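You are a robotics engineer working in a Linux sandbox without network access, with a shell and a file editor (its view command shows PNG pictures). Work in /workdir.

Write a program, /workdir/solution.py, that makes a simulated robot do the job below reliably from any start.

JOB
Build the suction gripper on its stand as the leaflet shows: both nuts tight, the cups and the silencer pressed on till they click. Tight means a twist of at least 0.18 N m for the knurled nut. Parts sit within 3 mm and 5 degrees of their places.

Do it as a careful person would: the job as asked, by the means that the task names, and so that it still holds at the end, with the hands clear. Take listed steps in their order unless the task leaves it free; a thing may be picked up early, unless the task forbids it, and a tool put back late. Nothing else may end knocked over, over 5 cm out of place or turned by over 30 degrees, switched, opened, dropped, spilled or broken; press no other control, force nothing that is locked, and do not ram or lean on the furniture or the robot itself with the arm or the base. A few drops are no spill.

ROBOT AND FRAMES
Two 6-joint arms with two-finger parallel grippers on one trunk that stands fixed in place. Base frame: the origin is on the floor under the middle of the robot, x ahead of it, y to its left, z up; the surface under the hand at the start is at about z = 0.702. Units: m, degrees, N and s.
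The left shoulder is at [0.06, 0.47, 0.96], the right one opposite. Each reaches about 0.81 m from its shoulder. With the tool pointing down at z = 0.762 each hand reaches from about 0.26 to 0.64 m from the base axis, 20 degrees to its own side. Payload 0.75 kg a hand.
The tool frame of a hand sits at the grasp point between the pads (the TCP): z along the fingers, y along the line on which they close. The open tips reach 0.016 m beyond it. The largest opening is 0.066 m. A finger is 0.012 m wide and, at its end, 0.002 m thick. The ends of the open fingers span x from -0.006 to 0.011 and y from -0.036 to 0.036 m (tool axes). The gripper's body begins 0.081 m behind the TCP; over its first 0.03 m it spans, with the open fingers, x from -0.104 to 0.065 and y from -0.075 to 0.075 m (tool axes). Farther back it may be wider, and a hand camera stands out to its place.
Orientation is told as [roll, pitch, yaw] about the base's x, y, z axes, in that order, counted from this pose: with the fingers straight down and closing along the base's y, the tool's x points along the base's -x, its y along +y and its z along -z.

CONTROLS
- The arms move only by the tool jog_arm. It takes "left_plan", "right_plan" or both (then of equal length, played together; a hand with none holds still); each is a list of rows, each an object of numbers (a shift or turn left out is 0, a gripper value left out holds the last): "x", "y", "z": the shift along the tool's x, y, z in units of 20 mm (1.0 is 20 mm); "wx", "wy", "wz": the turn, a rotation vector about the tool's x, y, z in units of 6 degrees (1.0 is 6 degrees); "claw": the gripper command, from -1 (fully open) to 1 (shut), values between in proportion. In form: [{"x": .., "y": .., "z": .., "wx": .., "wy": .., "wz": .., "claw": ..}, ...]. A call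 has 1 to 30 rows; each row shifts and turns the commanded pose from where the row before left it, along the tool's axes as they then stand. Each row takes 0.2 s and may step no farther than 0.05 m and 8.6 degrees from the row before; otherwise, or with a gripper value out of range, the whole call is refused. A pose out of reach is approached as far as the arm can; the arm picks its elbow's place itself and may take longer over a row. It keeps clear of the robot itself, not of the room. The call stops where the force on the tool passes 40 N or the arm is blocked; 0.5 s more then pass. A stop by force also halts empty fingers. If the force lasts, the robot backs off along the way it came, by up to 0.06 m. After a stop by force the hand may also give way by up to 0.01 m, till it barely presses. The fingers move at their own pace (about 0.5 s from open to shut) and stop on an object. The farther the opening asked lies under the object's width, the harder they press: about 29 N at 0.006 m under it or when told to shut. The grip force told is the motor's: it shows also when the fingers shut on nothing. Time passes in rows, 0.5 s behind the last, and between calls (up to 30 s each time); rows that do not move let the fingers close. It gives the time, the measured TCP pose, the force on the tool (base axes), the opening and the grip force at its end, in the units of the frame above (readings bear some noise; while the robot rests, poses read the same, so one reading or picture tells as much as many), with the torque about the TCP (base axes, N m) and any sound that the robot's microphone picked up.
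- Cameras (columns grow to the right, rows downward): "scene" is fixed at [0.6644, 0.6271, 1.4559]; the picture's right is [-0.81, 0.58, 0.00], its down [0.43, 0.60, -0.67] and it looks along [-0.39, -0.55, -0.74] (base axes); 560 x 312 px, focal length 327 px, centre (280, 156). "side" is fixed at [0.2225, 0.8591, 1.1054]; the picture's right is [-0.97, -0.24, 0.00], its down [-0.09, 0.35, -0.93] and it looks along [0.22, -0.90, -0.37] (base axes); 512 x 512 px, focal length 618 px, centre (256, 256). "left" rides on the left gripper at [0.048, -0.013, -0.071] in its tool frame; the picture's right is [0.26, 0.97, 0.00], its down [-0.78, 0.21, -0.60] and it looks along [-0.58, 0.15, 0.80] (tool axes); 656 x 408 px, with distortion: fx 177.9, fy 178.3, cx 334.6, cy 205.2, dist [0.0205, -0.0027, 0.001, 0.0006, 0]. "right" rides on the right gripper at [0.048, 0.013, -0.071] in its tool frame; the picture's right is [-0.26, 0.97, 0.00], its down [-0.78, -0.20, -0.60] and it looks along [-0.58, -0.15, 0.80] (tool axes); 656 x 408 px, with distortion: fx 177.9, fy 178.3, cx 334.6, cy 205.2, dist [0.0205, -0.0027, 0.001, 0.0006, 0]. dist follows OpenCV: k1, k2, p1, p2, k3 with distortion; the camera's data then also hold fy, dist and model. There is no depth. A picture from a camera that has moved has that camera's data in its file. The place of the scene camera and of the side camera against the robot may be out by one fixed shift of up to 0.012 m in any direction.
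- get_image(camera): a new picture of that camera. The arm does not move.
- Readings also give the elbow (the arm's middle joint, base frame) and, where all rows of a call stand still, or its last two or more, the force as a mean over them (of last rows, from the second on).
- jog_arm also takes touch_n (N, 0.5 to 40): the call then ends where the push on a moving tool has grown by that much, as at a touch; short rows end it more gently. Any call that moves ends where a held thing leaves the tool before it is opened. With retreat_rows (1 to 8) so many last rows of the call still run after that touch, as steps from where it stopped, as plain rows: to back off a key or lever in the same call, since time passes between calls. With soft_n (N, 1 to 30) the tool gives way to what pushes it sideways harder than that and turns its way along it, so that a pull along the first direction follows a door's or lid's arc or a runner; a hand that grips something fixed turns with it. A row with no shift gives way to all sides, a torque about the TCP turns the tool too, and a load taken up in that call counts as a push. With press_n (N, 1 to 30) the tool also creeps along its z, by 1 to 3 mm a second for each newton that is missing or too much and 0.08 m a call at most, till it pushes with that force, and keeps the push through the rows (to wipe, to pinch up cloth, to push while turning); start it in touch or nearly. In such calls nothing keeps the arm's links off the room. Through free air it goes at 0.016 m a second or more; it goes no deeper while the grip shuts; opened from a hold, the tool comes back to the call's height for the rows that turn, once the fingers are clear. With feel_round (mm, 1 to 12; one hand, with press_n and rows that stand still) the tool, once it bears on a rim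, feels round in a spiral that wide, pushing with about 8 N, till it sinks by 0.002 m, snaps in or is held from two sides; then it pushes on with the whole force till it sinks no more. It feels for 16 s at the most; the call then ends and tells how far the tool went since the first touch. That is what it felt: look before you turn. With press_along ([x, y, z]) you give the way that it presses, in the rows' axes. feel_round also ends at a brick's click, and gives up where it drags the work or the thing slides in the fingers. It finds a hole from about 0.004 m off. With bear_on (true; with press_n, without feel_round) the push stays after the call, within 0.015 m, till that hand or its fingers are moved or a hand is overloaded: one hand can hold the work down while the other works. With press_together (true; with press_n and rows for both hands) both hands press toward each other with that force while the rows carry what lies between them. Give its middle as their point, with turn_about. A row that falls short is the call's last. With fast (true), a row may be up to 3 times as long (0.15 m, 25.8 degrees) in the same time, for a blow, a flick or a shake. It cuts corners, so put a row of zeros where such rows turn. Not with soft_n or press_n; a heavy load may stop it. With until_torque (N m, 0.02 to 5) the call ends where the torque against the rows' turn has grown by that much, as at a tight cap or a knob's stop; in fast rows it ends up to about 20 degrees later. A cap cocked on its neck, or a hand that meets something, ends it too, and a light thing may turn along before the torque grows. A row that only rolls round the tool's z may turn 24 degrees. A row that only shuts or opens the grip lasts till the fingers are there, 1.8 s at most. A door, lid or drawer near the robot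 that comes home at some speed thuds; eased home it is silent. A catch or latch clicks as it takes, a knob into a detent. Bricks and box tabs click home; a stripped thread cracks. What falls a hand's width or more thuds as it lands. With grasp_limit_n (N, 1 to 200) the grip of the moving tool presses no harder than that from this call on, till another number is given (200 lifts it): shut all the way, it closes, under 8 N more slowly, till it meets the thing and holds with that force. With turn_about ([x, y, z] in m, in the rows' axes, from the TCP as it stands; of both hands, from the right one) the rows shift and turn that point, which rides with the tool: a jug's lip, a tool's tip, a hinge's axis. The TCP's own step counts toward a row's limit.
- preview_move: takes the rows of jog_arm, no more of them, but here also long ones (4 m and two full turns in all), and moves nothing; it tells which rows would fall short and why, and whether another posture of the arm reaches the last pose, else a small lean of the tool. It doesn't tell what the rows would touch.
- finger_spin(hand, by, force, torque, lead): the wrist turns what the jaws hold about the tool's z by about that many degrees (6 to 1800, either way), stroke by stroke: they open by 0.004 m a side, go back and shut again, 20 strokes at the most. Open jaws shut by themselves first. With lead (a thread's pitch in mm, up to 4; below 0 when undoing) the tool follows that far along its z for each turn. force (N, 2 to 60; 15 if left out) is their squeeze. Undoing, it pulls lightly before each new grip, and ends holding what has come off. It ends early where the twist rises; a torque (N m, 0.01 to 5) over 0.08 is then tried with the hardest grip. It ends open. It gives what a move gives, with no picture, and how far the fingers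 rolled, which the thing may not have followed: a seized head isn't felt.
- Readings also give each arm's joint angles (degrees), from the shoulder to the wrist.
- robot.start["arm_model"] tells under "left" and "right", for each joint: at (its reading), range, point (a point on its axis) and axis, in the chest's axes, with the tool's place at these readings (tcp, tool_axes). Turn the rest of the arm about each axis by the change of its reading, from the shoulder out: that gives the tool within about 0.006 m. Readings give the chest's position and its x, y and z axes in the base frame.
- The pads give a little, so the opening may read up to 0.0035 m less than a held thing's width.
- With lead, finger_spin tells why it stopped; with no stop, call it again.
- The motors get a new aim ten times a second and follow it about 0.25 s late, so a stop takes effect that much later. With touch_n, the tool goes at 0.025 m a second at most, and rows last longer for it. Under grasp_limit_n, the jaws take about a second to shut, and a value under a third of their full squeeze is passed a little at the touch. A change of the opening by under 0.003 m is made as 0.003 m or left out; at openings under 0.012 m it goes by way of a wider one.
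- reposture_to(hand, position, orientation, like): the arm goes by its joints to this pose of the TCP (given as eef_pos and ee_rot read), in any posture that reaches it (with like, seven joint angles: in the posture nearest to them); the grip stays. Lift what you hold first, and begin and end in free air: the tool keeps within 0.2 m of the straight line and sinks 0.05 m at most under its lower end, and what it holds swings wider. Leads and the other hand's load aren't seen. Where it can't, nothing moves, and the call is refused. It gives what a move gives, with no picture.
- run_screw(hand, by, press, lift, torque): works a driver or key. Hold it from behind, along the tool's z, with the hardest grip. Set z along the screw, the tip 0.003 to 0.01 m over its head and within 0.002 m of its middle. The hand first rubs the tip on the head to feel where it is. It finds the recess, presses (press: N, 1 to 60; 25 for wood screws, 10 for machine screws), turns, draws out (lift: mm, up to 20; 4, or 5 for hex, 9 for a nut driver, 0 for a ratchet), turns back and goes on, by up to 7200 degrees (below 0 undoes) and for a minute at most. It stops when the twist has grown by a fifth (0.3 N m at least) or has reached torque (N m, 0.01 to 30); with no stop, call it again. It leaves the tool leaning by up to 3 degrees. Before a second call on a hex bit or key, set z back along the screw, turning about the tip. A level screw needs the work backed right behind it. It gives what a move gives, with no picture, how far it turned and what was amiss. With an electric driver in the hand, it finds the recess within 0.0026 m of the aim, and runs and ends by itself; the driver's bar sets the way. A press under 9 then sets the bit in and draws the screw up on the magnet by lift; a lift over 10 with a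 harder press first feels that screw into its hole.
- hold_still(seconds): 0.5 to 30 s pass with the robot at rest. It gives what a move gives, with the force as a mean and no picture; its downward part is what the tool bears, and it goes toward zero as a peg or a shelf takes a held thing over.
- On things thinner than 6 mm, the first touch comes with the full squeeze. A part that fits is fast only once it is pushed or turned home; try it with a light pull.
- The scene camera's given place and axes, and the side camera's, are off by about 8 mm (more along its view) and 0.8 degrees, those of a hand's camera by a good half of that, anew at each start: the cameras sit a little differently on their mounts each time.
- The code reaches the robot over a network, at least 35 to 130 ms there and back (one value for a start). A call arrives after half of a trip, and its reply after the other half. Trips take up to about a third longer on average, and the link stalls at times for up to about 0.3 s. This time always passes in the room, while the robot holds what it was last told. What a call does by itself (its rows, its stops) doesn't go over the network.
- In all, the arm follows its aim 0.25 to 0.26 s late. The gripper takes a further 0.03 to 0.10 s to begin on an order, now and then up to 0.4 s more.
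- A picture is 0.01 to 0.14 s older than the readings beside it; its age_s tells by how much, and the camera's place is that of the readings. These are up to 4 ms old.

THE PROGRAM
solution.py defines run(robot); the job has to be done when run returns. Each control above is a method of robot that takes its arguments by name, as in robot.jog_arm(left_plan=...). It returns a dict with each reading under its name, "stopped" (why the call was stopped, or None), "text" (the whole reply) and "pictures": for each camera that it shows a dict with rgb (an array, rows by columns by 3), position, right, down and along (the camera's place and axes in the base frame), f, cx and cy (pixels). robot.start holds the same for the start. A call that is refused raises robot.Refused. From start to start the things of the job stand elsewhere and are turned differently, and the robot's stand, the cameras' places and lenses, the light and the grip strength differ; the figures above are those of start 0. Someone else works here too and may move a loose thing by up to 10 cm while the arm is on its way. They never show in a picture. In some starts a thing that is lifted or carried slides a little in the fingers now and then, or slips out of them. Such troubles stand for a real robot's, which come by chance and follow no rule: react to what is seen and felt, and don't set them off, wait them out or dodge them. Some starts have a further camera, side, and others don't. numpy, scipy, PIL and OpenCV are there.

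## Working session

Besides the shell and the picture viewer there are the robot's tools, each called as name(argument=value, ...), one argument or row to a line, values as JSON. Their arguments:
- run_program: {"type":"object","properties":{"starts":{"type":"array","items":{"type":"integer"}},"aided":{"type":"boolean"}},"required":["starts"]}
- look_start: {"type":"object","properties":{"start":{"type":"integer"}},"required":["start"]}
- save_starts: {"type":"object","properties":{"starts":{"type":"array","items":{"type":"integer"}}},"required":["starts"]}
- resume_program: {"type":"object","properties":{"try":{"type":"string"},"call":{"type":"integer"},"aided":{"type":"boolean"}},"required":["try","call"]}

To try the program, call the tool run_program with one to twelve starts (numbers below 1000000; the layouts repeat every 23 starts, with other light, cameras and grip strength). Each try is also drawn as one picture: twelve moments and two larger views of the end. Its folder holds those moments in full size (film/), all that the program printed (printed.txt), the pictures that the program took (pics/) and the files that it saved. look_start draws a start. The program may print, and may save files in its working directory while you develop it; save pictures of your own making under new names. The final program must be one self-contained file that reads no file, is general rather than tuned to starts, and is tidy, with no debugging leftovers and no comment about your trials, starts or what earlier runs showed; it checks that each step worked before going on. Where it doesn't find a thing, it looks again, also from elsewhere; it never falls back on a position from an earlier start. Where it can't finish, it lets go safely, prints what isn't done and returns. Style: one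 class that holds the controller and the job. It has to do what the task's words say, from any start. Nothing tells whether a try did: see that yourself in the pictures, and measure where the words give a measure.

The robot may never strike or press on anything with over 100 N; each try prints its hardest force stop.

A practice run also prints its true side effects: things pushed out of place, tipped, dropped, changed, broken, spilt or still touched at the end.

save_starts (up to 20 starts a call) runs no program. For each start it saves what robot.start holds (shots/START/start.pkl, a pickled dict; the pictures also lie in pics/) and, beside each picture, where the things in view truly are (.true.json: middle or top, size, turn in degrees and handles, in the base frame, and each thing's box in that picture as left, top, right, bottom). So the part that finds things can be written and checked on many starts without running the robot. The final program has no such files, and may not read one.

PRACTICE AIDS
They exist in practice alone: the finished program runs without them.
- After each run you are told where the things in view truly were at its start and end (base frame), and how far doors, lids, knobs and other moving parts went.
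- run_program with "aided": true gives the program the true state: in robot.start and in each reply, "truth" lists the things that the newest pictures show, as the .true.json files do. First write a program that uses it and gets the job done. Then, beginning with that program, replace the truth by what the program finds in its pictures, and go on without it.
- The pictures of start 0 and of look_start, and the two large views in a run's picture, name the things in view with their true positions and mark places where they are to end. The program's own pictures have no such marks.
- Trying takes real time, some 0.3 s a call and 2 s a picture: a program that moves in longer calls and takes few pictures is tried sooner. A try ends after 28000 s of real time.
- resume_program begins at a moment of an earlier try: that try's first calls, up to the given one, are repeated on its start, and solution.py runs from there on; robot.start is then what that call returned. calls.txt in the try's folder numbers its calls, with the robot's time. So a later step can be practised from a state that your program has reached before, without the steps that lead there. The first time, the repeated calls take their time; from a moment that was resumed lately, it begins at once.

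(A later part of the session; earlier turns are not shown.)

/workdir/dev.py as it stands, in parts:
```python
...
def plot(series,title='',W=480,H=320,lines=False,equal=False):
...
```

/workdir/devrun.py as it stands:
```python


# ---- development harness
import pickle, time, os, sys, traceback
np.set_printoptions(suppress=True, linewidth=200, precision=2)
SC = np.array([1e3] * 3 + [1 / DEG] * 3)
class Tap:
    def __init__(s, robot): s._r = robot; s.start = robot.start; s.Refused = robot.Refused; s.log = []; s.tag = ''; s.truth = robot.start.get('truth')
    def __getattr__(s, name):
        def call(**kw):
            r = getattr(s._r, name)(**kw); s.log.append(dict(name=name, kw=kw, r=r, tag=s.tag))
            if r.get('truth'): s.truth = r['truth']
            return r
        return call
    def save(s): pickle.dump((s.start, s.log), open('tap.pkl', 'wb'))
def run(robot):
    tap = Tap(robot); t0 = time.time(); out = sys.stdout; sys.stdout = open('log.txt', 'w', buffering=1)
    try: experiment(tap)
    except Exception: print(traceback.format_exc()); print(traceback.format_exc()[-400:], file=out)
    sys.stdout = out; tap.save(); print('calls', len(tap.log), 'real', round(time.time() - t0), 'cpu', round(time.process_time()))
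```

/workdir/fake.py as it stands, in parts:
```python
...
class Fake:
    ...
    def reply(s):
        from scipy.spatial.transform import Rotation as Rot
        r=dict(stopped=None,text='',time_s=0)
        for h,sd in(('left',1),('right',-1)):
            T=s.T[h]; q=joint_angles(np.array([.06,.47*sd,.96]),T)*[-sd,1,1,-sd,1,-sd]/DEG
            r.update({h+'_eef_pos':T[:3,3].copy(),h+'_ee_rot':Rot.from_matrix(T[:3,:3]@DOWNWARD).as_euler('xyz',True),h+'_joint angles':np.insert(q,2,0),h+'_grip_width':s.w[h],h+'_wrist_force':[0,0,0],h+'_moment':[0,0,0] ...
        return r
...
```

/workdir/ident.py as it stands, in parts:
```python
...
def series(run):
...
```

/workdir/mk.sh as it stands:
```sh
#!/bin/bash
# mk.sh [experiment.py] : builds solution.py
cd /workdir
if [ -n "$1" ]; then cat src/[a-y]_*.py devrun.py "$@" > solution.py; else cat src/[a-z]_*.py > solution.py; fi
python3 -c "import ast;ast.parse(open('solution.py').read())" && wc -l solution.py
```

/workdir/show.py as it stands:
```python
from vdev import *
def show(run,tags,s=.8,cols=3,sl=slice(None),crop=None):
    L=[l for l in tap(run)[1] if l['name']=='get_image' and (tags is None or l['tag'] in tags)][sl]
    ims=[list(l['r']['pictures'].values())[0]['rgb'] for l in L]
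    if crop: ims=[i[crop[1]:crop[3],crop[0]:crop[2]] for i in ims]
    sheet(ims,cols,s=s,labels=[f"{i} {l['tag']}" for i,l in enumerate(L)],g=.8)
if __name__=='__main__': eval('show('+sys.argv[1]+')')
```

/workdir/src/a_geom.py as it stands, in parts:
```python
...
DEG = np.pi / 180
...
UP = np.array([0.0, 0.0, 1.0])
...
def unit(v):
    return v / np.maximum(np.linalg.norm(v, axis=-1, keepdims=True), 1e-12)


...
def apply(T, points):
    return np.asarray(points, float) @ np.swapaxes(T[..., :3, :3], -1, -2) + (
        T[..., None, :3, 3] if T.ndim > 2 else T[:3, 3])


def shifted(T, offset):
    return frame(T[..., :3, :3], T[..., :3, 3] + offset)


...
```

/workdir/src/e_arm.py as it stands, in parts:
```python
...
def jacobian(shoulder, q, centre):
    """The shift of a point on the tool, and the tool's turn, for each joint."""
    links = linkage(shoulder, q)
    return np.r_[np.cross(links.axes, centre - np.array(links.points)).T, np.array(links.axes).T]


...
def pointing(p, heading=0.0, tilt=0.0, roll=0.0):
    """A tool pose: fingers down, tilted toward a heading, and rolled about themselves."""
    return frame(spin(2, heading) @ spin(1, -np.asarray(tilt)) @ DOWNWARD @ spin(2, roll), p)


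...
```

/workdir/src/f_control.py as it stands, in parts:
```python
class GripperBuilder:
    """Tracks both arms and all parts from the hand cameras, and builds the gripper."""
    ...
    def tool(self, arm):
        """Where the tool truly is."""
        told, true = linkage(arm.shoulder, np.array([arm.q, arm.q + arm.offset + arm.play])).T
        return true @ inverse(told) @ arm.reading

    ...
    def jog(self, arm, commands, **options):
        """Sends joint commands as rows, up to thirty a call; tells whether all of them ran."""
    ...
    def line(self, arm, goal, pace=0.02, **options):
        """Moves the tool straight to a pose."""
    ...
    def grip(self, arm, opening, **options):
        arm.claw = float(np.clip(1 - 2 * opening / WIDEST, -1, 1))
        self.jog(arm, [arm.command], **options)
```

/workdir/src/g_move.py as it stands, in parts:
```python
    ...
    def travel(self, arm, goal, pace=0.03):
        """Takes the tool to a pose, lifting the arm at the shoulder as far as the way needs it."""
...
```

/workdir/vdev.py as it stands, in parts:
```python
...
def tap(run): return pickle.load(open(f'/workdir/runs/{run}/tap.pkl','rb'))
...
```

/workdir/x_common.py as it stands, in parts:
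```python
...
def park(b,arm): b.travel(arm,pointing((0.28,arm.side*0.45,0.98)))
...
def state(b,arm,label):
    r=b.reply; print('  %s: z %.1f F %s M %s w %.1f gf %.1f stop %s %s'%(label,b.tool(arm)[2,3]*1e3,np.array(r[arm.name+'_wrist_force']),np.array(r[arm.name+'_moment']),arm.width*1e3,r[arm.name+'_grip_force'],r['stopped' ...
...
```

run_program(
  starts=[0,9],
  aided=true,
)

```text
start 0: the program ran to its end; ended at 347 s after 225 calls; force stops 1, the hardest at 40 N; side effects: none; picture: runs/009_start0/film.png
truly, at the start (base frame, m): gripper manifold middle [0.422, 0.272, 0.729], turned 0.0 degrees; keeper plate middle [0.431, -0.184, 0.72], turned -3.0 degrees; suction stem middle [0.375, 0.414, 0.745], turned -98.0 degrees; suction stem middle [0.369, 0.366, 0.745], turned -98.0 degrees; suction stem middle [0.425, 0.407, 0.745], turned -98.0 degrees; suction stem middle [0.419, 0.359, 0.745], turned -98.0 degrees; suction stem middle [0.474, 0.4, 0.745], turned -98.0 degrees; suction stem middle [0.468, 0.353, 0.745], turned -98.0 degrees; spacer middle [0.524, 0.394, 0.733], turned -98.0 degrees; spacer middle [0.518, 0.346, 0.733], turned -98.0 degrees; green suction cup middle [0.303, -0.35, 0.713], turned -127.0 degrees; green suction cup middle [0.433, -0.274, 0.729], turned -164.0 degrees; red suction cup middle [0.491, -0.262, 0.734], turned -105.0 degrees; red suction cup middle [0.344, -0.287, 0.734], turned -50.0 degrees; orange suction cup middle [0.27, -0.086, 0.712], turned 142.0 degrees; orange suction cup middle [0.489, -0.094, 0.716], turned -98.0 degrees
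truly, at the end (base frame, m): gripper manifold middle [0.417, 0.274, 0.729], turned 0.0 degrees; keeper plate middle [0.431, -0.184, 0.72], turned -3.0 degrees; suction stem middle [0.488, 0.02, 0.731], turned 54.0 degrees; suction stem middle [0.303, -0.077, 0.71], turned -114.0 degrees; suction stem middle [0.479, 0.064, 0.769], turned 58.0 degrees; suction stem middle [0.29, -0.004, 0.711], turned 2.0 degrees; suction stem middle [0.471, 0.138, 0.721], turned 96.0 degrees; suction stem middle [0.445, 0.122, 0.749], turned 31.0 degrees; spacer middle [0.524, 0.394, 0.733], turned -98.0 degrees; spacer middle [0.518, 0.346, 0.733], turned -98.0 degrees; green suction cup middle [0.303, -0.35, 0.713], turned -127.0 degrees; green suction cup middle [0.433, -0.274, 0.729], turned -164.0 degrees; red suction cup middle [0.491, -0.262, 0.734], turned -105.0 degrees; red suction cup middle [0.344, -0.287, 0.734], turned -50.0 degrees; orange suction cup middle [0.27, -0.088, 0.712], turned 137.0 degrees; orange suction cup middle [0.489, -0.094, 0.716], turned -98.0 degrees
calls 225 real 655 cpu 5

start 9: the program ran to its end; ended at 338 s after 219 calls; force stops 0; side effects: none; picture: runs/009_start9/film.png
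truly, at the start (base frame, m): gripper manifold middle [0.282, 0.158, 0.729], turned 96.0 degrees; keeper plate middle [0.386, -0.174, 0.72], turned 0.0 degrees; suction stem middle [0.267, 0.397, 0.745], turned -90.0 degrees; suction stem middle [0.266, 0.349, 0.745], turned -90.0 degrees; suction stem middle [0.317, 0.397, 0.745], turned -90.0 degrees; suction stem middle [0.316, 0.349, 0.745], turned -90.0 degrees; suction stem middle [0.367, 0.397, 0.745], turned -90.0 degrees; suction stem middle [0.366, 0.349, 0.745], turned -90.0 degrees; spacer middle [0.417, 0.397, 0.733], turned -90.0 degrees; spacer middle [0.416, 0.349, 0.733], turned -90.0 degrees; green suction cup middle [0.253, -0.255, 0.713], turned -89.0 degrees; green suction cup middle [0.335, -0.038, 0.713], turned 165.0 degrees; red suction cup middle [0.453, -0.108, 0.718], turned 16.0 degrees; red suction cup middle [0.364, -0.327, 0.734], turned -89.0 degrees; orange suction cup middle [0.391, -0.215, 0.712], turned -105.0 degrees; orange suction cup middle [0.414, -0.326, 0.734], turned -89.0 degrees
truly, at the end (base frame, m): gripper manifold middle [0.405, 0.05, 0.759], turned -90.0 degrees; keeper plate middle [0.386, -0.174, 0.72], turned 0.0 degrees; suction stem middle [0.429, 0.013, 0.791], turned -4.0 degrees; suction stem middle [0.387, 0.02, 0.773], turned -167.0 degrees; suction stem middle [0.43, 0.062, 0.791], turned 13.0 degrees; suction stem middle [0.295, 0.311, 0.71], turned 67.0 degrees; suction stem middle [0.422, 0.12, 0.773], turned -57.0 degrees; suction stem middle [0.394, 0.112, 0.791], turned -77.0 degrees; spacer middle [0.417, 0.397, 0.733], turned -90.0 degrees; spacer middle [0.416, 0.349, 0.733], turned -90.0 degrees; green suction cup middle [0.253, -0.255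, 0.713], turned -89.0 degrees; green suction cup middle [0.335, -0.038, 0.713], turned 165.0 degrees; red suction cup middle [0.453, -0.108, 0.718], turned 16.0 degrees; red suction cup middle [0.364, -0.327, 0.734], turned -89.0 degrees; orange suction cup middle [0.391, -0.215, 0.712], turned -105.0 degrees; orange suction cup middle [0.414, -0.326, 0.734], turned -89.0 degrees
calls 219 real 726 cpu 5
```

```bash
cd /workdir && sed -n '12,28p' runs/009_start0/log.txt | cut -c1-220; echo; sed -n '12,200p' runs/009_start9/log.txt | grep -v "look left pre\|open:\|opened:\|lifted:" | cut -c1-260
```

```text
  look left man manifold 1.00/262 [-0.1  3.4  1.8 -0.  -0.2  1.1]
 plan manifold 1.5857548699960193 left 14
  look left pre manifold 1.00/228 [ 2.8 -2.2  1.  -0.2 -0.3  0. ]
  look left pre2 manifold 1.00/226 [ 0.1 -0.2  0.3  0.  -0.  -0. ]
  miss [ 0.97 -0.38  0.88 -0.02 -0.    0.07]
  open: z 723.4 F [ 2.5 -2.7 -3.8] M [0.05 0.03 0.  ] w 65.9 gf 0.1 stop None {}
  shut: z 723.4 F [ 2.  -2.7 -0.2] M [-0.06  0.19  0.03] w 55.8 gf 28.9 stop None {}
  look left shut manifold 0.97/217 [-0.7  0.7 -0.2  0.2 -0.1  0.1]
  lifted: z 760.6 F [-1.7  1.1  0.2] M [-0.03 -0.01  0.  ] w 0.0 gf 22.7 stop stopped in row 6 (left hand): the held thing left the tool; the commanded pose is now the measured one {}
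  look left held WIDE | manifold 0.91/69 BAD [ -2.4   0.  -36.9  -0.1  -0.3  -0.1]
  slid [0. 0. 0. 0. 0. 0.]
  look left over WIDE | manifold 0.18/10 BAD [-0.2  0.6  2.4  2.2 -4.3  6.9] | stand 0.00/0 BAD [0. 0. 0. 0. 0. 0.]
  look left hover WIDE | manifold 0.19/10 BAD [3.3 0.5 6.2 2.4 2.2 3.3] | stand 1.00/15 BAD [-2.   0.6 -1.5  0.1  0.3 -0. ]
  hover err [-0.01 -1.6   1.   -0.25  0.17  0.09]
  look left hover WIDE | manifold 0.22/12 BAD [ 0.6  4.4  6.1 -4.2 -2.   6.6] | stand 1.00/14 BAD [-1.8  0.5 -1.4  0.1  0.3 -0. ]
  hover err [-0.51 -0.37  1.17 -0.38 -0.18  0.05]
  FEEL 8.6s ['the left tool went since the first touch: [0.0069, -0.0027, -0.0138]', 'stopped in row 3 (left hand): it sank and bears again, or is held from two sides; the commanded pose is now the measured one']

left offset [ 0.4   0.11 -0.95 -2.58 -1.19 -2.52] stand [412.49  65.45 702.05]
  look left man manifold 1.00/277 [ 6.5 -5.4  1.   0.3 -0.1 -0.7]
 plan manifold 1.3281221369736835 left 14
  miss [-0.54 -0.35 -0.31 -0.2  -0.14 -0.  ]
  shut: z 724.1 F [-2.1  5.2  1.1] M [-0.04 -0.24 -0.02] w 55.9 gf 28.3 stop None {}
  look left shut manifold 0.99/225 [ 0.5 -0.5 -0.1  0.1 -0.3  0.1]
  look left held manifold 0.92/210 [ 0.   0.1  0.  -0.  -0.   0.1]
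  slid [ 0.04  0.06 -0.06 -0.04 -0.03 -0.07]
  look left over manifold 0.96/220 [ 0.   0.1  0.   0.  -0.  -0. ] | stand 0.94/30 [-0.3 -0.8 -0.4 -0.1  0.1 -0. ]
  look left hover manifold 0.98/223 [ 0.   0.1  0.   0.   0.  -0. ] | stand 1.00/29 [-0.1 -0.1 -0.2 -0.   0.   0. ]
  hover err [-1.14 -0.27 -0.3  -0.02 -0.06  0.05]
  look left hover manifold 0.99/226 [ 0.  0.  0.  0. -0. -0.] | stand 1.00/29 [-0.1  0.  -0.   0.   0.   0. ]
  hover err [-1.42  0.53 -0.13  0.34  0.09 -0.  ]
  look left hover manifold 0.99/226 [ 0.  0.  0. -0.  0. -0.] | stand 1.00/30 [ 0.1 -0.2  0.3 -0.  -0.   0. ]
  hover err [-1.27 -0.14  0.56  0.23  0.06 -0.07]
  look left hover manifold 0.99/225 [ 0.  0.  0.  0.  0. -0.] | stand 0.97/29 [ 0.1 -0.5  0.3 -0.  -0.  -0. ]
  hover err [ 1.25  0.42  1.66 -0.01 -0.05 -0.06]
  FEEL 4.6s ['the left tool went since the first touch: [0.0014, 0.0002, -0.016]', 'stopped in row 3 (left hand): it sank and bears again, or is held from two sides; the commanded pose is now the measured one']
  felt: z 754.6 F [-2.5  1.1 -1.3] M [-0.15 -0.2   0.03] w 55.9 gf 27.5 stop stopped in row 3 (left hand): it sank and bears again, or is held from two sides; the commanded pose is now the measured one {'the left tool went since the first touch': [0.0014, 0.00
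   err [ 0.71 -0.31 -0.95 -0.42  0.44 -0.31]
  look left down manifold 0.98/224 [-0.   0.1 -0.  -0.3  0.  -0. ] | stand 1.00/30 [-0.3 -0.5  0.3  0.   0.1 -0. ]
  look left after stand 0.94/101 [ 0.7  0.2 -1.6  0.1 -0.1  0.1] | manifold 0.98/225 [-0.1 -1.1  1.6 -0.6 -0.  -0.1]
placed [ 0.27  0.65 -1.74  0.27  0.51 -0.23]
  look left check stand 0.89/47 [-1.6 -0.3 -0.6  0.1  0.1 -0.1] | manifold 0.98/272 [ 0.  -0.1  1.4  0.1 -0.3  0.4] | keeper 0.97/117 [ 7.2 -4.3  0.5 -0.1 -0.2 -0.9]
  look left stems stem 0.99/81 [ 9.4 -3.1 -0.5  0.1 -0.3 -0.1] | stem 0.33/11 BAD [ 4.4 -6.6  0.2 -0.  -0.1  0. ] | stem 1.00/91 [ 9.1 -3.4 -0.5  0.1 -0.2 -0.1] | stem 0.99/83 [ 9.1 -4.8 -0.1  0.  -0.2 -0. ] | stem 0.92/94 [ 8.2 -4.1 -0.5  0.1  0.  -0. ] | ste
 plan stem 0.733800475700747 left 2
  miss [-0.25  0.18 -0.32 -0.16  0.05 -0.37]
  shut: z 766.9 F [0.7 1.2 3.2] M [0.03 0.06 0.05] w 10.7 gf 28.2 stop None {}
  look left shut WIDE | stem 0.64/35 [ 0.1  0.  -0.2 -0.1  0.1  0. ]
  look left held WIDE | stem 0.67/35 [ 0.1  0.1 -0.3 -0.   0.1 -0. ]
  slid [-0.06 -0.25  0.4   0.45  1.    0.07]
  look left over WIDE | stem 0.85/44 [ 0.1 -0.2  0.4  0.6 -0.1  0. ] | manifold 0.98/109 [ 0.5 -0.5  1.  -0.2 -0.  -0.1]
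  look left hover WIDE | stem 0.77/40 [-0.3  0.4 -3.1 -2.1 -0.9  0. ] | manifold 0.98/96 [-0.  -0.2  0.1 -0.1  0.  -0. ]
  hover err [ 0.39 -0.78 11.31  1.48  0.78  0.24]
  look left hover stem 0.80/41 [ 0.  -0.1  1.   0.7  0.4 -0.7] | manifold 0.98/102 [ 0.2  0.2 -0.2 -0.  -0.  -0. ]
  hover err [-1.19 -2.15 -1.74 -0.76 -0.45  0.62]
  look left hover stem 0.83/43 [-0.  -0.1 -0.4 -0.5 -0.2 -0.5] | manifold 0.98/94 [ 0.   0.1 -0.  -0.   0.  -0. ]
  hover err [ 0.34 -0.24  2.17 -0.    0.04  0.48]
  FEEL 19.0s ['the left tool went since the first touch: [0.0025, -0.0017, -0.0031]']
  felt: z 808.1 F [-2.   2.6  6.2] M [0.07 0.07 0.09] w 10.7 gf 27.8 stop None {'the left tool went since the first touch': [0.0025, -0.0017, -0.0031]}
   err [-6.32  7.1  -9.55  1.53  1.43  1.3 ]
  look left down WIDE | stem 0.83/40 [ 0.1 -0.1  3.8  1.6  0.7  0.1] | manifold 0.99/79 [-0.   0.1  0.3  0.  -0.   0. ]
  look left after manifold 0.98/185 [-0.2 -0.4 -0.2 -0.2  0.1  0. ] | stem 0.97/72 [-0.2  0.3  2.5  0.6  0.8  0. ]
placed [ -5.99   5.84 -16.4   -0.79  -0.18  -0.14]
 plan stem 1.1156775864318786 left 0
  miss [-0.16 -0.79 -0.1   0.19 -0.08  0.08]
  shut: z 768.1 F [-2.4  1.4  0.7] M [-0.07 -0.01 -0.01] w 10.7 gf 27.6 stop None {}
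  look left shut WIDE | stem 0.70/53 [ 0.1  0.5 -0.2 -0.9  0.   0. ]
  look left held stem 0.95/75 [-0.1 -0.8  0.4  4.3 -0.2  0. ]
  slid [-1.8   0.53  0.7  -0.8  -4.23  0.49]
  look left over stem 0.85/67 [ 0.1 -0.1  0.1  0.1  0.3  0.5] | manifold 0.98/298 [-1.1  1.2 -0.3  0.5 -0.2  0.3]
  look left hover stem 0.87/67 [-0.1  0.  -0.1 -0.  -0.   0.2] | manifold 0.99/290 [ 0.   0.3  0.2  0.2 -0.2  0.2]
  hover err [ 0.38 -1.27  5.47 -0.46 -0.45  0.13]
  look left hover WIDE | stem 0.85/71 [ 0.3 -0.  -1.2 -0.2 -0.9 -0. ] | manifold 0.99/288 [-0.1  0.1 -0.2  0.1 -0.1  0.1]
  hover err [-0.56 -1.71  1.96 -0.25  0.55  0.46]
  look left hover stem 0.81/69 [ 0.  -0.1 -0.1  0.   0.   0. ] | manifold 0.99/283 [-0.2 -0.1  0.   0.  -0.1  0. ]
  hover err [ 1.33 -1.4   2.18 -0.1  -0.07 -0.17]
  look left hover stem 0.80/66 [ 0.  -0.   0.   0.1 -0.   0. ] | manifold 0.98/287 [ 0.  -0.2  0.1  0.  -0.   0.1]
  hover err [-0.06  1.96 -1.1   0.18 -0.06 -0.34]
  FEEL 18.2s ['the left tool went since the first touch: [-0.0032, 0.0004, -0.0028]']
  felt: z 810.3 F [ 3.  -4.5  6.8] M [-0.08  0.03 -0.02] w 10.7 gf 27.7 stop None {'the left tool went since the first touch': [-0.0032, 0.0004, -0.0028]}
   err [ -2.34   6.43 -13.09   1.92   1.33  -0.61]
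  look left down WIDE | stem 0.84/56 [ 0.7 -0.3  2.9 -0.7 -1.7 -0. ] | manifold 0.99/297 [-0.   0.9  0.   0.1 -0.1  0.1]
  look left after manifold 0.94/292 [-0.4 -0.3 -0.3  0.  -0.1 -0. ] | stem 0.35/36 BAD [-4.3  9.9  1.4  4.9  4.1  0.1]
placed [ -3.87   7.8  -16.     2.76   3.02  -0.52]
 plan stem 0.6134892513806657 left 2
  miss [ 0.57 -0.44  0.63  0.11 -0.4  -0.09]
  shut: z 765.8 F [-0.2 -0.5  3.3] M [-0.01 -0.05  0.05] w 10.7 gf 27.9 stop None {}
  look left shut WIDE | stem 0.75/44 [ 0.2  0.1 -0.4 -0.   0.2 -0. ]
  look left held WIDE | stem 0.81/42 [ 0.1  0.  -0.2 -0.   0.1 -0. ]
  slid [0.07 0.04 0.51 0.   0.23 0.  ]
  look left over stem 0.81/47 [ 0.2 -0.4  1.3  0.4  0.3 -0. ] | manifold 0.85/100 [ 0.9 -0.9  1.2 -0.2 -0.2 -0.1]
  look left hover WIDE | stem 0.73/43 [-0.1  0.1 -0.7 -0.5 -0.1  0. ] | manifold 0.89/102 [ 0.2  0.2  0.1  0.  -0.  -0. ]
  hover err [-1.14 -1.54  1.38  0.09  0.07 -0.91]
  look left hover WIDE | stem 0.66/33 [-0.   0.1 -0.3 -0.  -0.   0. ] | manifold 0.88/102 [ 0.1  0.   0.  -0.   0.  -0. ]
  hover err [ 0.76 -3.53  6.37 -0.48 -0.44 -0.53]
  look left hover WIDE | stem 0.70/39 [ 0.1 -0.1 -0.2 -0.3 -0.3 -0. ] | manifold 0.83/93 [-0.1  0.  -0.1 -0.   0.  -0. ]
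  hover err [ 2.04 -0.88  5.06 -0.37 -0.11 -0.38]
  look left hover WIDE | stem 0.80/44 [-0.   0.1 -0.7 -0.4 -0.2  0. ] | manifold 0.83/89 [-0.1 -0.   0.1 -0.1  0.  -0. ]
  hover err [0.62 0.65 3.35 0.59 0.61 0.81]
  FEEL 19.1s ['the left tool went since the first touch: [0.0007, 0.0004, -0.002]']
  felt: z 807.8 F [-4.7  4.2  8. ] M [0.02 0.01 0.03] w 10.7 gf 28.1 stop None {'the left tool went since the first touch': [0.0007, 0.0004, -0.002]}
   err [ -8.58   8.78 -11.53   2.64   2.11   1.57]
  look left down WIDE | stem 0.78/42 [-0.  -0.1  3.2  2.   1.3  0.2] | manifold 0.91/87 [ 0.1  0.1 -0.   0.1  0.  -0. ]
  look left after manifold 0.90/149 [ 0.1 -0.5  0.4 -0.1  0.  -0. ] | stem 1.00/67 [-0.4 -0.4  1.1  1.   0.9  0. ]
placed [ -7.14   7.48 -16.89  -0.6   -0.49   1.49]
 plan stem 1.8173515711353307 left 0
  miss [-0.35  0.71  0.09  0.41  0.15  0.03]
  shut: z 767.7 F [-1.2  1.   0.7] M [-0.04 -0.07 -0.01] w 10.7 gf 27.9 stop None {}
  look left shut WIDE | stem 0.51/43 BAD [ 0.3  1.1 -0.4  3.6 -0.2  0.1]
  look left held stem 0.83/65 [ 0.3  1.1 -0.2  1.3  0.4  0. ]
  slid [-1.25  0.45  1.43 -0.49 -1.13  0.5 ]
  look left over WIDE | stem 0.81/55 [-1.  -0.3  0.7  0.  -0.3 -0. ] | manifold 0.94/240 [-0.6  0.8 -0.6  0.3 -0.1  0.2]
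  look left hover stem 0.88/60 [-0.1 -0.1  0.1 -0.1  0.2  0.1] | manifold 0.93/231 [ 0.2  0.2  0.1  0.2 -0.2  0.1]
  hover err [ 2.13 -2.35  5.13 -0.8  -0.55  0.38]
  look left hover stem 0.82/56 [-0.1 -0.  -0.  -0.1  0.3 -0.1] | manifold 0.92/220 [-0.1  0.1 -0.1  0.1 -0.2  0.1]
  hover err [ 1.11 -0.73  3.16 -0.36 -0.61  0.37]
  look left hover stem 0.81/55 [-0.  0.  0.  0. -0. -0.] | manifold 0.91/223 [-0.1 -0.1  0.1  0.1 -0.1  0.1]
  hover err [-0.51  0.52  1.87  0.15 -0.15  0.12]
  FEEL 18.4s ['the left tool went since the first touch: [0.003, -0.0028, -0.0006]']
  felt: z 812.6 F [-0.1 -0.8  4.6] M [0.07 0.03 0.12] w 10.7 gf 27.6 stop None {'the left tool went since the first touch': [0.003, -0.0028, -0.0006]}
   err [ -7.46   7.67 -17.81   1.53   1.09   0.98]
  look left down stem 0.80/56 [-0.2  0.1 -0.3  0.2 -0.  -1.3] | manifold 0.88/222 [ 0.2  0.3  0.   0.1 -0.1  0.1]
  look left after manifold 0.94/259 [-0.5  0.1 -0.6  0.  -0.1 -0. ] | stem 0.47/34 BAD [ 4.7 -0.5 -2.2  3.7  1.6  0.1]
placed [ -7.29   7.97 -17.36   1.5    1.07   2.22]
 plan stem 1.0606136534322412 left 0
  miss [-0.25  0.54 -0.19  0.09  0.21  0.07]
  shut: z 765.4 F [-3.8  0.5  1.9] M [ 0.02 -0.08 -0.05] w 10.7 gf 28.1 stop None {}
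  look left shut stem 0.86/30 [ 0.5  0.4 -0.7 -0.5 -0.4 -0. ]
  look left held stem 0.91/32 [-0.   0.1 -0.4 -0.  -0.  -0. ]
  slid [-0.27  0.02  0.35  0.03 -0.    0.02]
  look left over stem 0.91/32 [ 0.1 -0.   0.5  0.   0.1  0. ] | manifold 0.78/77 [ 1.4 -0.8  2.3 -0.1 -0.2  0. ]
  look left hover stem 0.91/32 [-0.   0.   0.   0.   0.1  0. ] | manifold 0.74/67 [ 0.5  0.1  0.4 -0.  -0.1  0. ]
  hover err [ 0.23 -2.28  5.21 -0.52 -0.62 -0.38]
  look left hover stem 0.92/33 [ 0.1  0.   0.  -0.   0.   0.1] | manifold 0.73/66 [ 0.1 -0.1  0.2 -0.  -0.   0. ]
  hover err [ 0.56 -1.19  0.89 -0.27 -0.35 -0.26]
  look left hover stem 0.91/31 [-0. -0.  0. -0. -0. -0.] | manifold 0.69/63 [-0.1  0.  -0.  -0.   0.   0.1]
  hover err [ 1.48 -0.14  1.39 -0.21 -0.06  0.21]
  look left hover stem 0.86/30 [-0.   0.   0.1  0.   0.  -0. ] | manifold 0.76/69 [ 0.2  0.2  0.   0.  -0.  -0. ]
  hover err [ 2.19 -0.98  1.71 -0.44 -0.23  0.31]
  FEEL 19.2s ['the left tool went since the first touch: [-0.0005, 0.0002, -0.0015]']
  felt: z 789.6 F [ 1.5 -1.4  6.9] M [-0.04  0.04  0.  ] w 10.7 gf 28.2 stop None {'the left tool went since the first touch': [-0.0005, 0.0002, -0.0015]}
   err [-0.85  0.93  4.3   0.81  0.8  -1.34]
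  look left down stem 0.89/32 [-0.1  0.2 -0.   0.2 -0.1 -0.3] | manifold 0.74/67 [ 0.1  0.5  0.3  0.  -0.1 -0.3]
  look left after manifold 0.86/105 [ 0.3 -0.4  0.8 -0.1 -0.2 -0.5] | stem 1.00/53 [-0.4  0.   1.4  0.9  0.8  0. ]
placed [-0.06  0.74  2.69 -0.11 -0.13 -1.19]
 plan stem 0.5730801989906629 left 0
  miss [ 0.07  0.08 -0.15  0.01  0.15  0.13]
  shut: z 768.9 F [-0.3  0.8  0.3] M [0.02 0.02 0.02] w 10.7 gf 27.7 stop None {}
  look left shut WIDE | stem 0.76/51 [ 0.1 -0.  -0.1  0.   0.1 -0. ]
  look left held stem 0.83/55 [ 0.1  0.1 -0.2 -0.1  0.1  0. ]
  slid [ 0.04 -0.02  0.19  0.13  0.12 -0.  ]
  look left over stem 0.85/51 [-0.1 -0.1  0.2 -0.  -0.   0.1] | manifold 0.92/168 [-1.2  0.2  0.3  0.1 -0.1 -0.7]
  look left hover stem 0.83/48 [-0.  -0.   0.  -0.1  0.1  0.1] | manifold 0.91/153 [ 0.1  0.3  0.3  0.  -0.1 -0.2]
  hover err [ 0.27 -0.08  0.96 -0.19  0.1  -0.3 ]
  look left hover stem 0.86/49 [-0.  -0.   0.  -0.1  0.   0. ] | manifold 0.90/141 [ 0.1  0.2  0.   0.  -0.  -0.1]
  hover err [ 0.98 -0.75  1.98 -0.25 -0.04 -0.31]
  look left hover stem 0.84/51 [-0.  -0.   0.  -0.  -0.  -0.5] | manifold 0.91/143 [ 0.2 -0.1  0.   0.  -0.1 -0.1]
  hover err [ 0.94 -1.88  2.14 -0.24 -0.37  0.28]
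  look left hover WIDE | stem 0.92/54 [ 0.9  0.2 -2.6 -0.8  2.5  0.2] | manifold 0.91/144 [-0.1  0.2 -0.1  0.   0.  -0.1]
  hover err [ 0.11 -0.26  3.27  0.78 -2.69  0.15]
  FEEL 18.7s ['the left tool went since the first touch: [0.0008, -0.0018, -0.0035]']
  felt: z 809.7 F [0.4 2.2 4.9] M [0.1  0.06 0.04] w 10.7 gf 27.6 stop None {'the left tool went since the first touch': [0.0008, -0.0018, -0.0035]}
   err [-8.71  8.1  -9.17  2.12 -0.64  0.14]
  look left down WIDE | stem 0.84/49 [-1.3 -0.   6.2  1.2  1.1 -0.2] | manifold 0.87/151 [-0.1  0.2  0.2 -0.  -0.  -0.1]
  look left after manifold 0.91/176 [-0.5 -0.4  0.   0.  -0.1 -0.2] | stem 0.97/62 [ 0.9 -0.4 -1.7  0.6 -0.9 -0. ]
placed [ -7.76   7.9  -13.54   0.4   -0.92   0.27]
```

```bash
cd /workdir
python3 show.py "'009_start9',('held','hover','down'),sl=[0,5,6,9,10,11,14,15,16,17,20,22,23,24,27,29,30,31,34,35] and slice(6,None,2),s=1.3,cols=4,crop=(190,60,490,300)"
```

```text
(no output)
```

View /workdir/v/a.png

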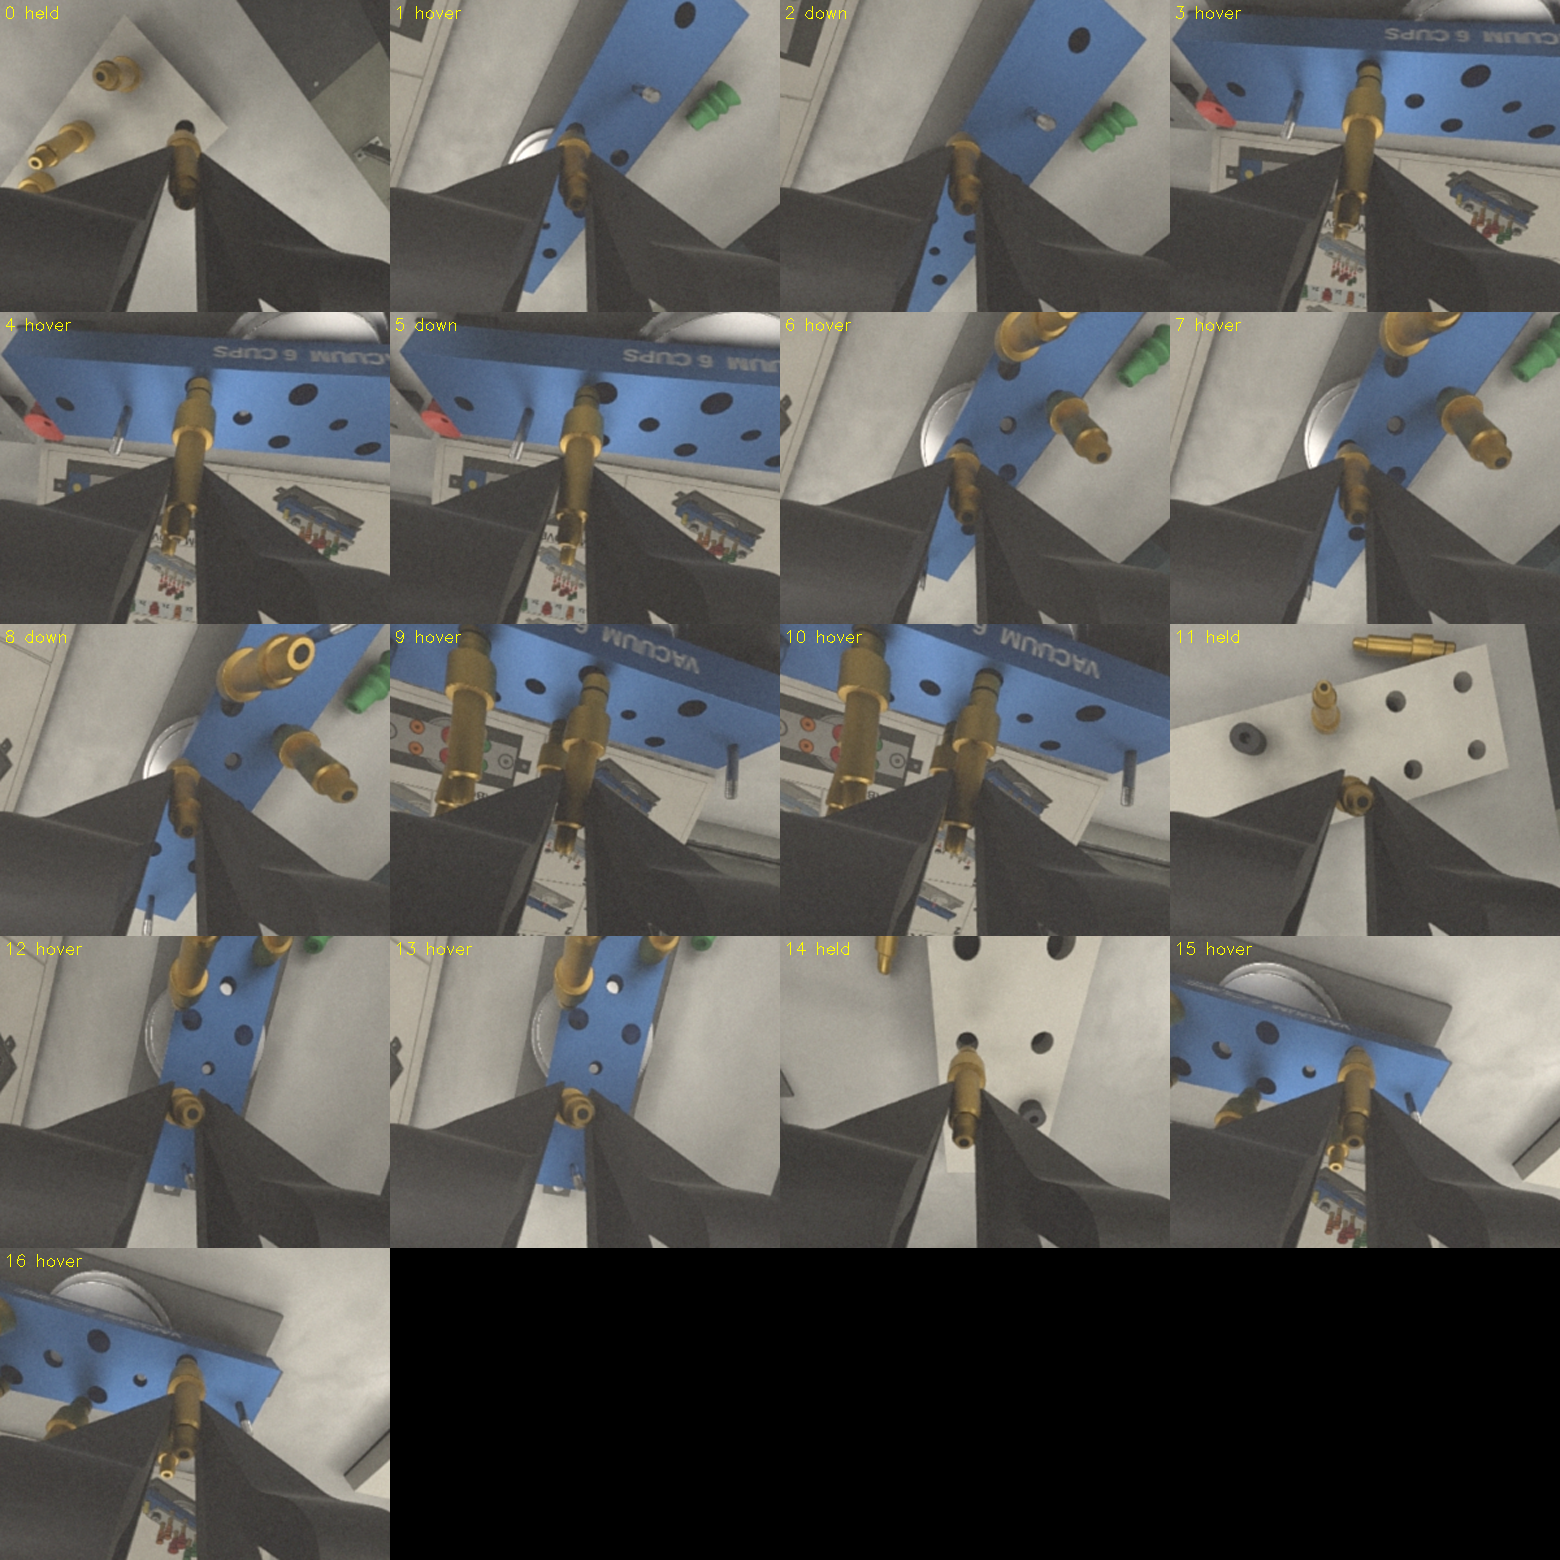

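```bash
cd /workdir && python3 - <<'E'
from ident import *
S=series('009_start9'); d=np.array([s.q-s.q0 for s in S])/DEG; print(d.mean(0),d.std(0))
st,L=tap('009_start9'); print([l['r'].keys() for l in L if l['name']=='get_image'][0])
E
cat > e7.py <<'E'
def experiment(robot):
    b=GripperBuilder(robot); L,R=b.arms; park(b,R); KP=np.array([90,265,227,30,65,10.])
    b.grip(L,0)
    for p,tilt in(((0.31,0.10),0),((0.32,0.10),40)):
        out=unit(np.array([*p,0])-L.shoulder*[1,1,0]); head=np.arctan2(out[1],out[0])
        b.travel(L,pointing((*p,0.76),head,tilt*DEG))
        b.line(L,shifted(b.tool(L),-UP*.06),.005,touch_n=4); state(b,L,'touch'); print(b.reply['text'][-400:])
        b.line(L,shifted(b.tool(L),UP*.012)); b.line(L,shifted(b.tool(L),-UP*.010),.003)
        base=L.command.copy(); J=jacobian(L.shoulder,L.q,apply(b.tool(L),(0,0,.016)))[:3]; side=np.cross(UP,out); robot.tag='press'
        for f in [(0,0,5),(0,0,10),(0,0,15),(0,0,20),(0,0,26),(4,0,26),(8,0,26),(12,0,26),(0,0,26),(-6,0,26),(-12,0,26),(0,0,26),(0,4,26),(0,8,26),(0,0,26),(0,-4,26),(0,-8,26),(0,0,26),(0,0,15),(0,0,5),(0,0,0)]:
            q=base+J.T@(out*f[0]+side*f[1]-UP*f[2])/KP; b.jog(L,[q]*5); W=np.array(b.reply['left_wrist_force']); P=apply(b.tool(L),(0,0,.016))
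            print(f,'F',np.array([W@out,W@side,W[2]]),'tip',np.array([P@out,P@side,P[2]])*1e3,'lead',(L.command-L.q)/DEG,b.reply['stopped'])
        robot.tag=''; b.line(L,shifted(b.tool(L),UP*.04))
E
./mk.sh x_common.py e7.py
```

```text
[-0.   -0.01  0.    0.03 -0.   -0.07] [0.03 0.04 0.06 0.06 0.07 0.07]
dict_keys(['stopped', 'text', 'taken', 'truth', 'pictures'])
969 solution.py
```

run_program(
  starts=[4],
  aided=true,
)

```text
start 4: the program ran to its end; ended at 94 s after 54 calls; force stops 1, the hardest at 43 N; side effects: none; picture: runs/010_start4/film.png
truly, at the start (base frame, m): gripper manifold middle [0.422, 0.263, 0.729], turned -7.0 degrees; keeper plate middle [0.434, -0.192, 0.72], turned -3.0 degrees; suction stem middle [0.362, 0.427, 0.745], turned -95.0 degrees; suction stem middle [0.358, 0.379, 0.745], turned -95.0 degrees; suction stem middle [0.412, 0.423, 0.745], turned -95.0 degrees; suction stem middle [0.407, 0.375, 0.745], turned -95.0 degrees; suction stem middle [0.461, 0.418, 0.745], turned -95.0 degrees; suction stem middle [0.457, 0.371, 0.745], turned -95.0 degrees; spacer middle [0.511, 0.414, 0.733], turned -95.0 degrees; spacer middle [0.507, 0.366, 0.733], turned -95.0 degrees; green suction cup middle [0.527, -0.111, 0.713], turned -36.0 degrees; green suction cup middle [0.455, -0.308, 0.729], turned 73.0 degrees; red suction cup middle [0.37, -0.322, 0.734], turned 93.0 degrees; red suction cup middle [0.269, -0.248, 0.718], turned -34.0 degrees; orange suction cup middle [0.256, -0.144, 0.712], turned -134.0 degrees; orange suction cup middle [0.419, 0.012, 0.722], turned -178.0 degrees
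truly, at the end (base frame, m): gripper manifold middle [0.422, 0.263, 0.729], turned -7.0 degrees; keeper plate middle [0.434, -0.192, 0.72], turned -3.0 degrees; suction stem middle [0.362, 0.427, 0.745], turned -95.0 degrees; suction stem middle [0.358, 0.379, 0.745], turned -95.0 degrees; suction stem middle [0.412, 0.423, 0.745], turned -95.0 degrees; suction stem middle [0.407, 0.375, 0.745], turned -95.0 degrees; suction stem middle [0.461, 0.418, 0.745], turned -95.0 degrees; suction stem middle [0.457, 0.371, 0.745], turned -95.0 degrees; spacer middle [0.511, 0.414, 0.733], turned -95.0 degrees; spacer middle [0.507, 0.366, 0.733], turned -95.0 degrees; green suction cup middle [0.527, -0.111, 0.713], turned -36.0 degrees; green suction cup middle [0.455, -0.308, 0.729], turned 73.0 degrees; red suction cup middle [0.37, -0.322, 0.734], turned 93.0 degrees; red suction cup middle [0.269, -0.248, 0.718], turned -34.0 degrees; orange suction cup middle [0.256, -0.144, 0.712], turned -134.0 degrees; orange suction cup middle [0.419, 0.012, 0.722], turned -178.0 degrees
calls 54 real 114 cpu 0
```

```bash
cd /workdir && cat runs/010_start4/log.txt | cut -c1-200
```

```text
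  touch: z 719.9 F [-1.8  2.6  3.4] M [-0.04  0.02 -0.01] w 0.0 gf 17.4 stop stopped in row 9 (left hand): the force on the tool changed by as much as was asked; the commanded pose now lies on the row
0, 130.2, 1.4, 74.4, 4.4]
right_elbow: [-0.012, -0.4761, 1.2569]
left joints allow a turn about the tool's z of: [170.0, -170.0]
chest position: [-0.0, -0.0001, 0.9601]
chest axes: [[1.0, 0.0, 0.0001], [0.0, 1.0, 0.0], [-0.0001, 0.0, 1.0]]
stopped in row 9 (left hand): the force on the tool changed by as much as was asked; the commanded pose now lies on the row's line, as far along as the tool got
(0, 0, 5) F [-6.6  -0.13  9.5 ] tip [ 78.06 318.23 703.82] lead [ 0.1   1.16  0.13  0.12 -0.61  0.24] None
(0, 0, 10) F [-5.71  0.84 14.  ] tip [ 78.   318.23 703.83] lead [ 0.2   1.63  0.47 -0.01 -0.86  0.24] None
(0, 0, 15) F [-4.68  0.39 19.2 ] tip [ 78.03 318.26 703.83] lead [ 0.1   2.    0.91  0.26 -1.1  -0.06] None
(0, 0, 20) F [-5.65  0.56 25.4 ] tip [ 78.09 318.34 703.73] lead [ 0.    2.47  1.15  0.24 -1.14 -0.16] None
(0, 0, 26) F [-3.99  0.16 32.2 ] tip [ 78.11 318.31 703.72] lead [ 0.    3.03  1.33  0.31 -1.1  -0.16] None
(4, 0, 26) F [-8.32  0.19 32.7 ] tip [ 78.11 318.37 703.73] lead [ 0.09  2.81  0.89  0.13 -1.86  0.04] None
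(8, 0, 26) F [-12.31   0.35  33.8 ] tip [ 78.25 318.31 703.72] lead [ 0.07  2.69  0.24  0.15 -2.32  0.04] None
(12, 0, 26) F [-17.83  -0.14  35.5 ] tip [ 78.25 318.28 703.62] lead [ 0.06  2.46 -0.2   0.17 -2.98  0.04] None
(0, 0, 26) F [-2.78 -0.54 33.  ] tip [ 78.03 318.34 703.72] lead [ 0.1   3.13  1.03  0.01 -0.7   0.14] None
(-6, 0, 26) F [ 3.82 -0.41 30.7 ] tip [ 77.98 318.4  703.72] lead [ 0.12  3.56  1.7  -0.03  0.44  0.14] None
(-12, 0, 26) F [ 9.99  1.21 29.2 ] tip [ 77.86 318.45 703.82] lead [ 0.14  3.89  2.36 -0.06  1.58  0.14] None
(0, 0, 26) F [-2.78 -0.54 29.3 ] tip [ 78.06 318.34 703.72] lead [ 0.1   3.23  1.03  0.01 -0.7   0.14] None
(0, 4, 26) F [-2.8  -4.86 27.3 ] tip [ 78.09 318.49 703.62] lead [ 1.3   3.13  1.03  0.86 -0.69 -0.16] None
(0, 8, 26) F [-4.66 -8.32 29.9 ] tip [ 78.18 318.52 703.53] lead [ 2.51  3.13  1.13  1.61 -0.67 -0.16] None
(0, 0, 26) F [-3.08  0.27 28.5 ] tip [ 78.04 318.43 703.73] lead [ 0.2   3.13  1.13 -0.39 -0.7  -0.16] None
(0, -4, 26) F [-5.38  5.08 28.6 ] tip [ 77.98 318.31 703.83] lead [-1.    3.03  1.33 -0.95 -1.11 -0.16] None
(0, -8, 26) F [-2.83  9.39 31.7 ] tip [ 77.97 318.22 703.92] lead [-2.31  3.13  1.33 -1.7  -1.12  0.14] None
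(0, 0, 26) F [-4.52  0.64 29.8 ] tip [ 78.11 318.25 703.72] lead [-0.1   3.03  1.33  0.61 -1.1   0.04] None
(0, 0, 15) F [-2.28 -0.51 20.2 ] tip [ 78.11 318.31 703.72] lead [ 0.    2.1   0.81  0.46 -0.9   0.04] None
(0, 0, 5) F [-3.75 -1.09 10.2 ] tip [ 78.06 318.29 703.83] lead [ 0.1   1.06  0.33  0.12 -0.91 -0.06] None
(0, 0, 0) F [-4.91  0.42  7.  ] tip [ 78.14 318.23 703.83] lead [ 0.1   0.59  0.09  0.24 -0.87 -0.16] None
  touch: z 723.3 F [-2.4  1.8  5.3] M [-0.04  0.07  0.09] w 0.0 gf 17.6 stop stopped in row 11 (left hand): the force on the tool changed by as much as was asked; the commanded pose now lies on the ro
0.0, 130.3, 1.5, 74.5, 4.4]
right_elbow: [-0.0129, -0.476, 1.257]
left joints allow a turn about the tool's z of: [0.0, -220.0]
chest position: [-0.0, -0.0001, 0.9601]
chest axes: [[1.0, 0.0, 0.0001], [0.0, 1.0, 0.0], [-0.0001, 0.0, 1.0]]
stopped in row 11 (left hand): the force on the tool changed by as much as was asked; the commanded pose now lies on the row's line, as far along as the tool got
(0, 0, 5) F [-2.89 -0.29  8.4 ] tip [114.38 318.63 710.96] lead [ 0.1   0.93  0.38  0.78 -0.02  0.26] None
(0, 0, 10) F [-2.15 -0.45 13.1 ] tip [114.39 318.43 710.95] lead [ 0.    1.53  0.68  0.1  -0.63  0.35] None
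(0, 0, 15) F [-0.53  0.98 17.2 ] tip [114.44 318.56 710.94] lead [ 0.1   2.03  1.07  0.92 -1.03  0.35] None
(0, 0, 20) F [-1.56 -0.13 23.2 ] tip [114.37 318.41 710.94] lead [-0.1   2.54  1.36 -0.06 -1.64  0.35] None
(0, 0, 26) F [-2.04  0.58 28.9 ] tip [114.36 318.44 710.92] lead [ 0.    3.14  1.72  0.37 -2.27  0.34] None
(4, 0, 26) F [-5.32  0.44 28.6 ] tip [114.47 318.48 710.9 ] lead [ 0.    2.92  1.36  0.53 -1.49  0.35] None
(8, 0, 26) F [-9.04 -0.86 29.2 ] tip [114.53 318.55 710.7 ] lead [ 0.    2.71  0.91  0.09 -0.81  0.35] None
(12, 0, 26) F [-12.3   -0.28  28.2 ] tip [114.53 318.54 710.7 ] lead [ 0.01  2.49  0.45  0.25 -0.23  0.35] None
(0, 0, 26) F [-1.87 -0.4  29.8 ] tip [114.45 318.43 710.78] lead [ 0.    3.14  1.82 -0.03 -1.87  0.44] None
(-6, 0, 26) F [ 4.58 -1.14 30.6 ] tip [114.31 318.44 710.78] lead [-0.    3.56  2.5   0.23 -2.64  0.44] None
(-12, 0, 26) F [13.81 -0.17 25.8 ] tip [114.15 318.44 710.87] lead [ 0.09  3.88  3.18  0.69 -3.42  0.43] None
(0, 0, 26) F [-0.81 -0.29 27.8 ] tip [114.41 318.46 710.75] lead [ 0.    3.24  1.92  0.27 -1.57  0.44] None
(0, 4, 26) F [-0.06 -4.6  27.8 ] tip [114.4  318.43 710.65] lead [ 1.08  3.24  2.01 -0.83 -1.63  0.44] None
(0, 8, 26) F [-0.61 -4.34 27.6 ] tip [114.4  318.43 710.65] lead [0. 0. 0. 0. 0. 0.] None
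(0, 0, 26) F [-2.14  1.13  4.5 ] tip [114.55 319.75 710.95] lead [0. 0. 0. 0. 0. 0.] stopped in row 3 (left hand): the force on the tool passed its limit at 43 N (the readings are from after the stop)
(0, -4, 26) F [ 4.56  3.88 25.  ] tip [114.38 319.32 711.  ] lead [-1.48  3.24  1.72 -0.23 -1.92  0.34] None
(0, -8, 26) F [ 5.06  7.2  26.  ] tip [114.33 319.17 711.11] lead [-2.76  3.24  1.73 -0.33 -2.06  0.34] None
(0, 0, 26) F [ 1.37  1.6  29.4 ] tip [114.4  319.31 710.91] lead [-0.4   3.14  1.72 -1.03 -2.27  0.34] None
(0, 0, 15) F [ 0.28  0.05 19.2 ] tip [114.4  319.52 710.94] lead [-0.2   2.03  0.97 -0.08 -1.03  0.25] None
(0, 0, 5) F [-0.56  1.12 10.1 ] tip [114.4  319.38 710.99] lead [-0.3   0.93  0.28 -0.72 -0.32  0.36] None
(0, 0, 0) F [1.27 0.94 1.7 ] tip [114.9  318.96 711.34] lead [-0.2   0.43 -0.11 -0.34 -0.11  0.26] None
```

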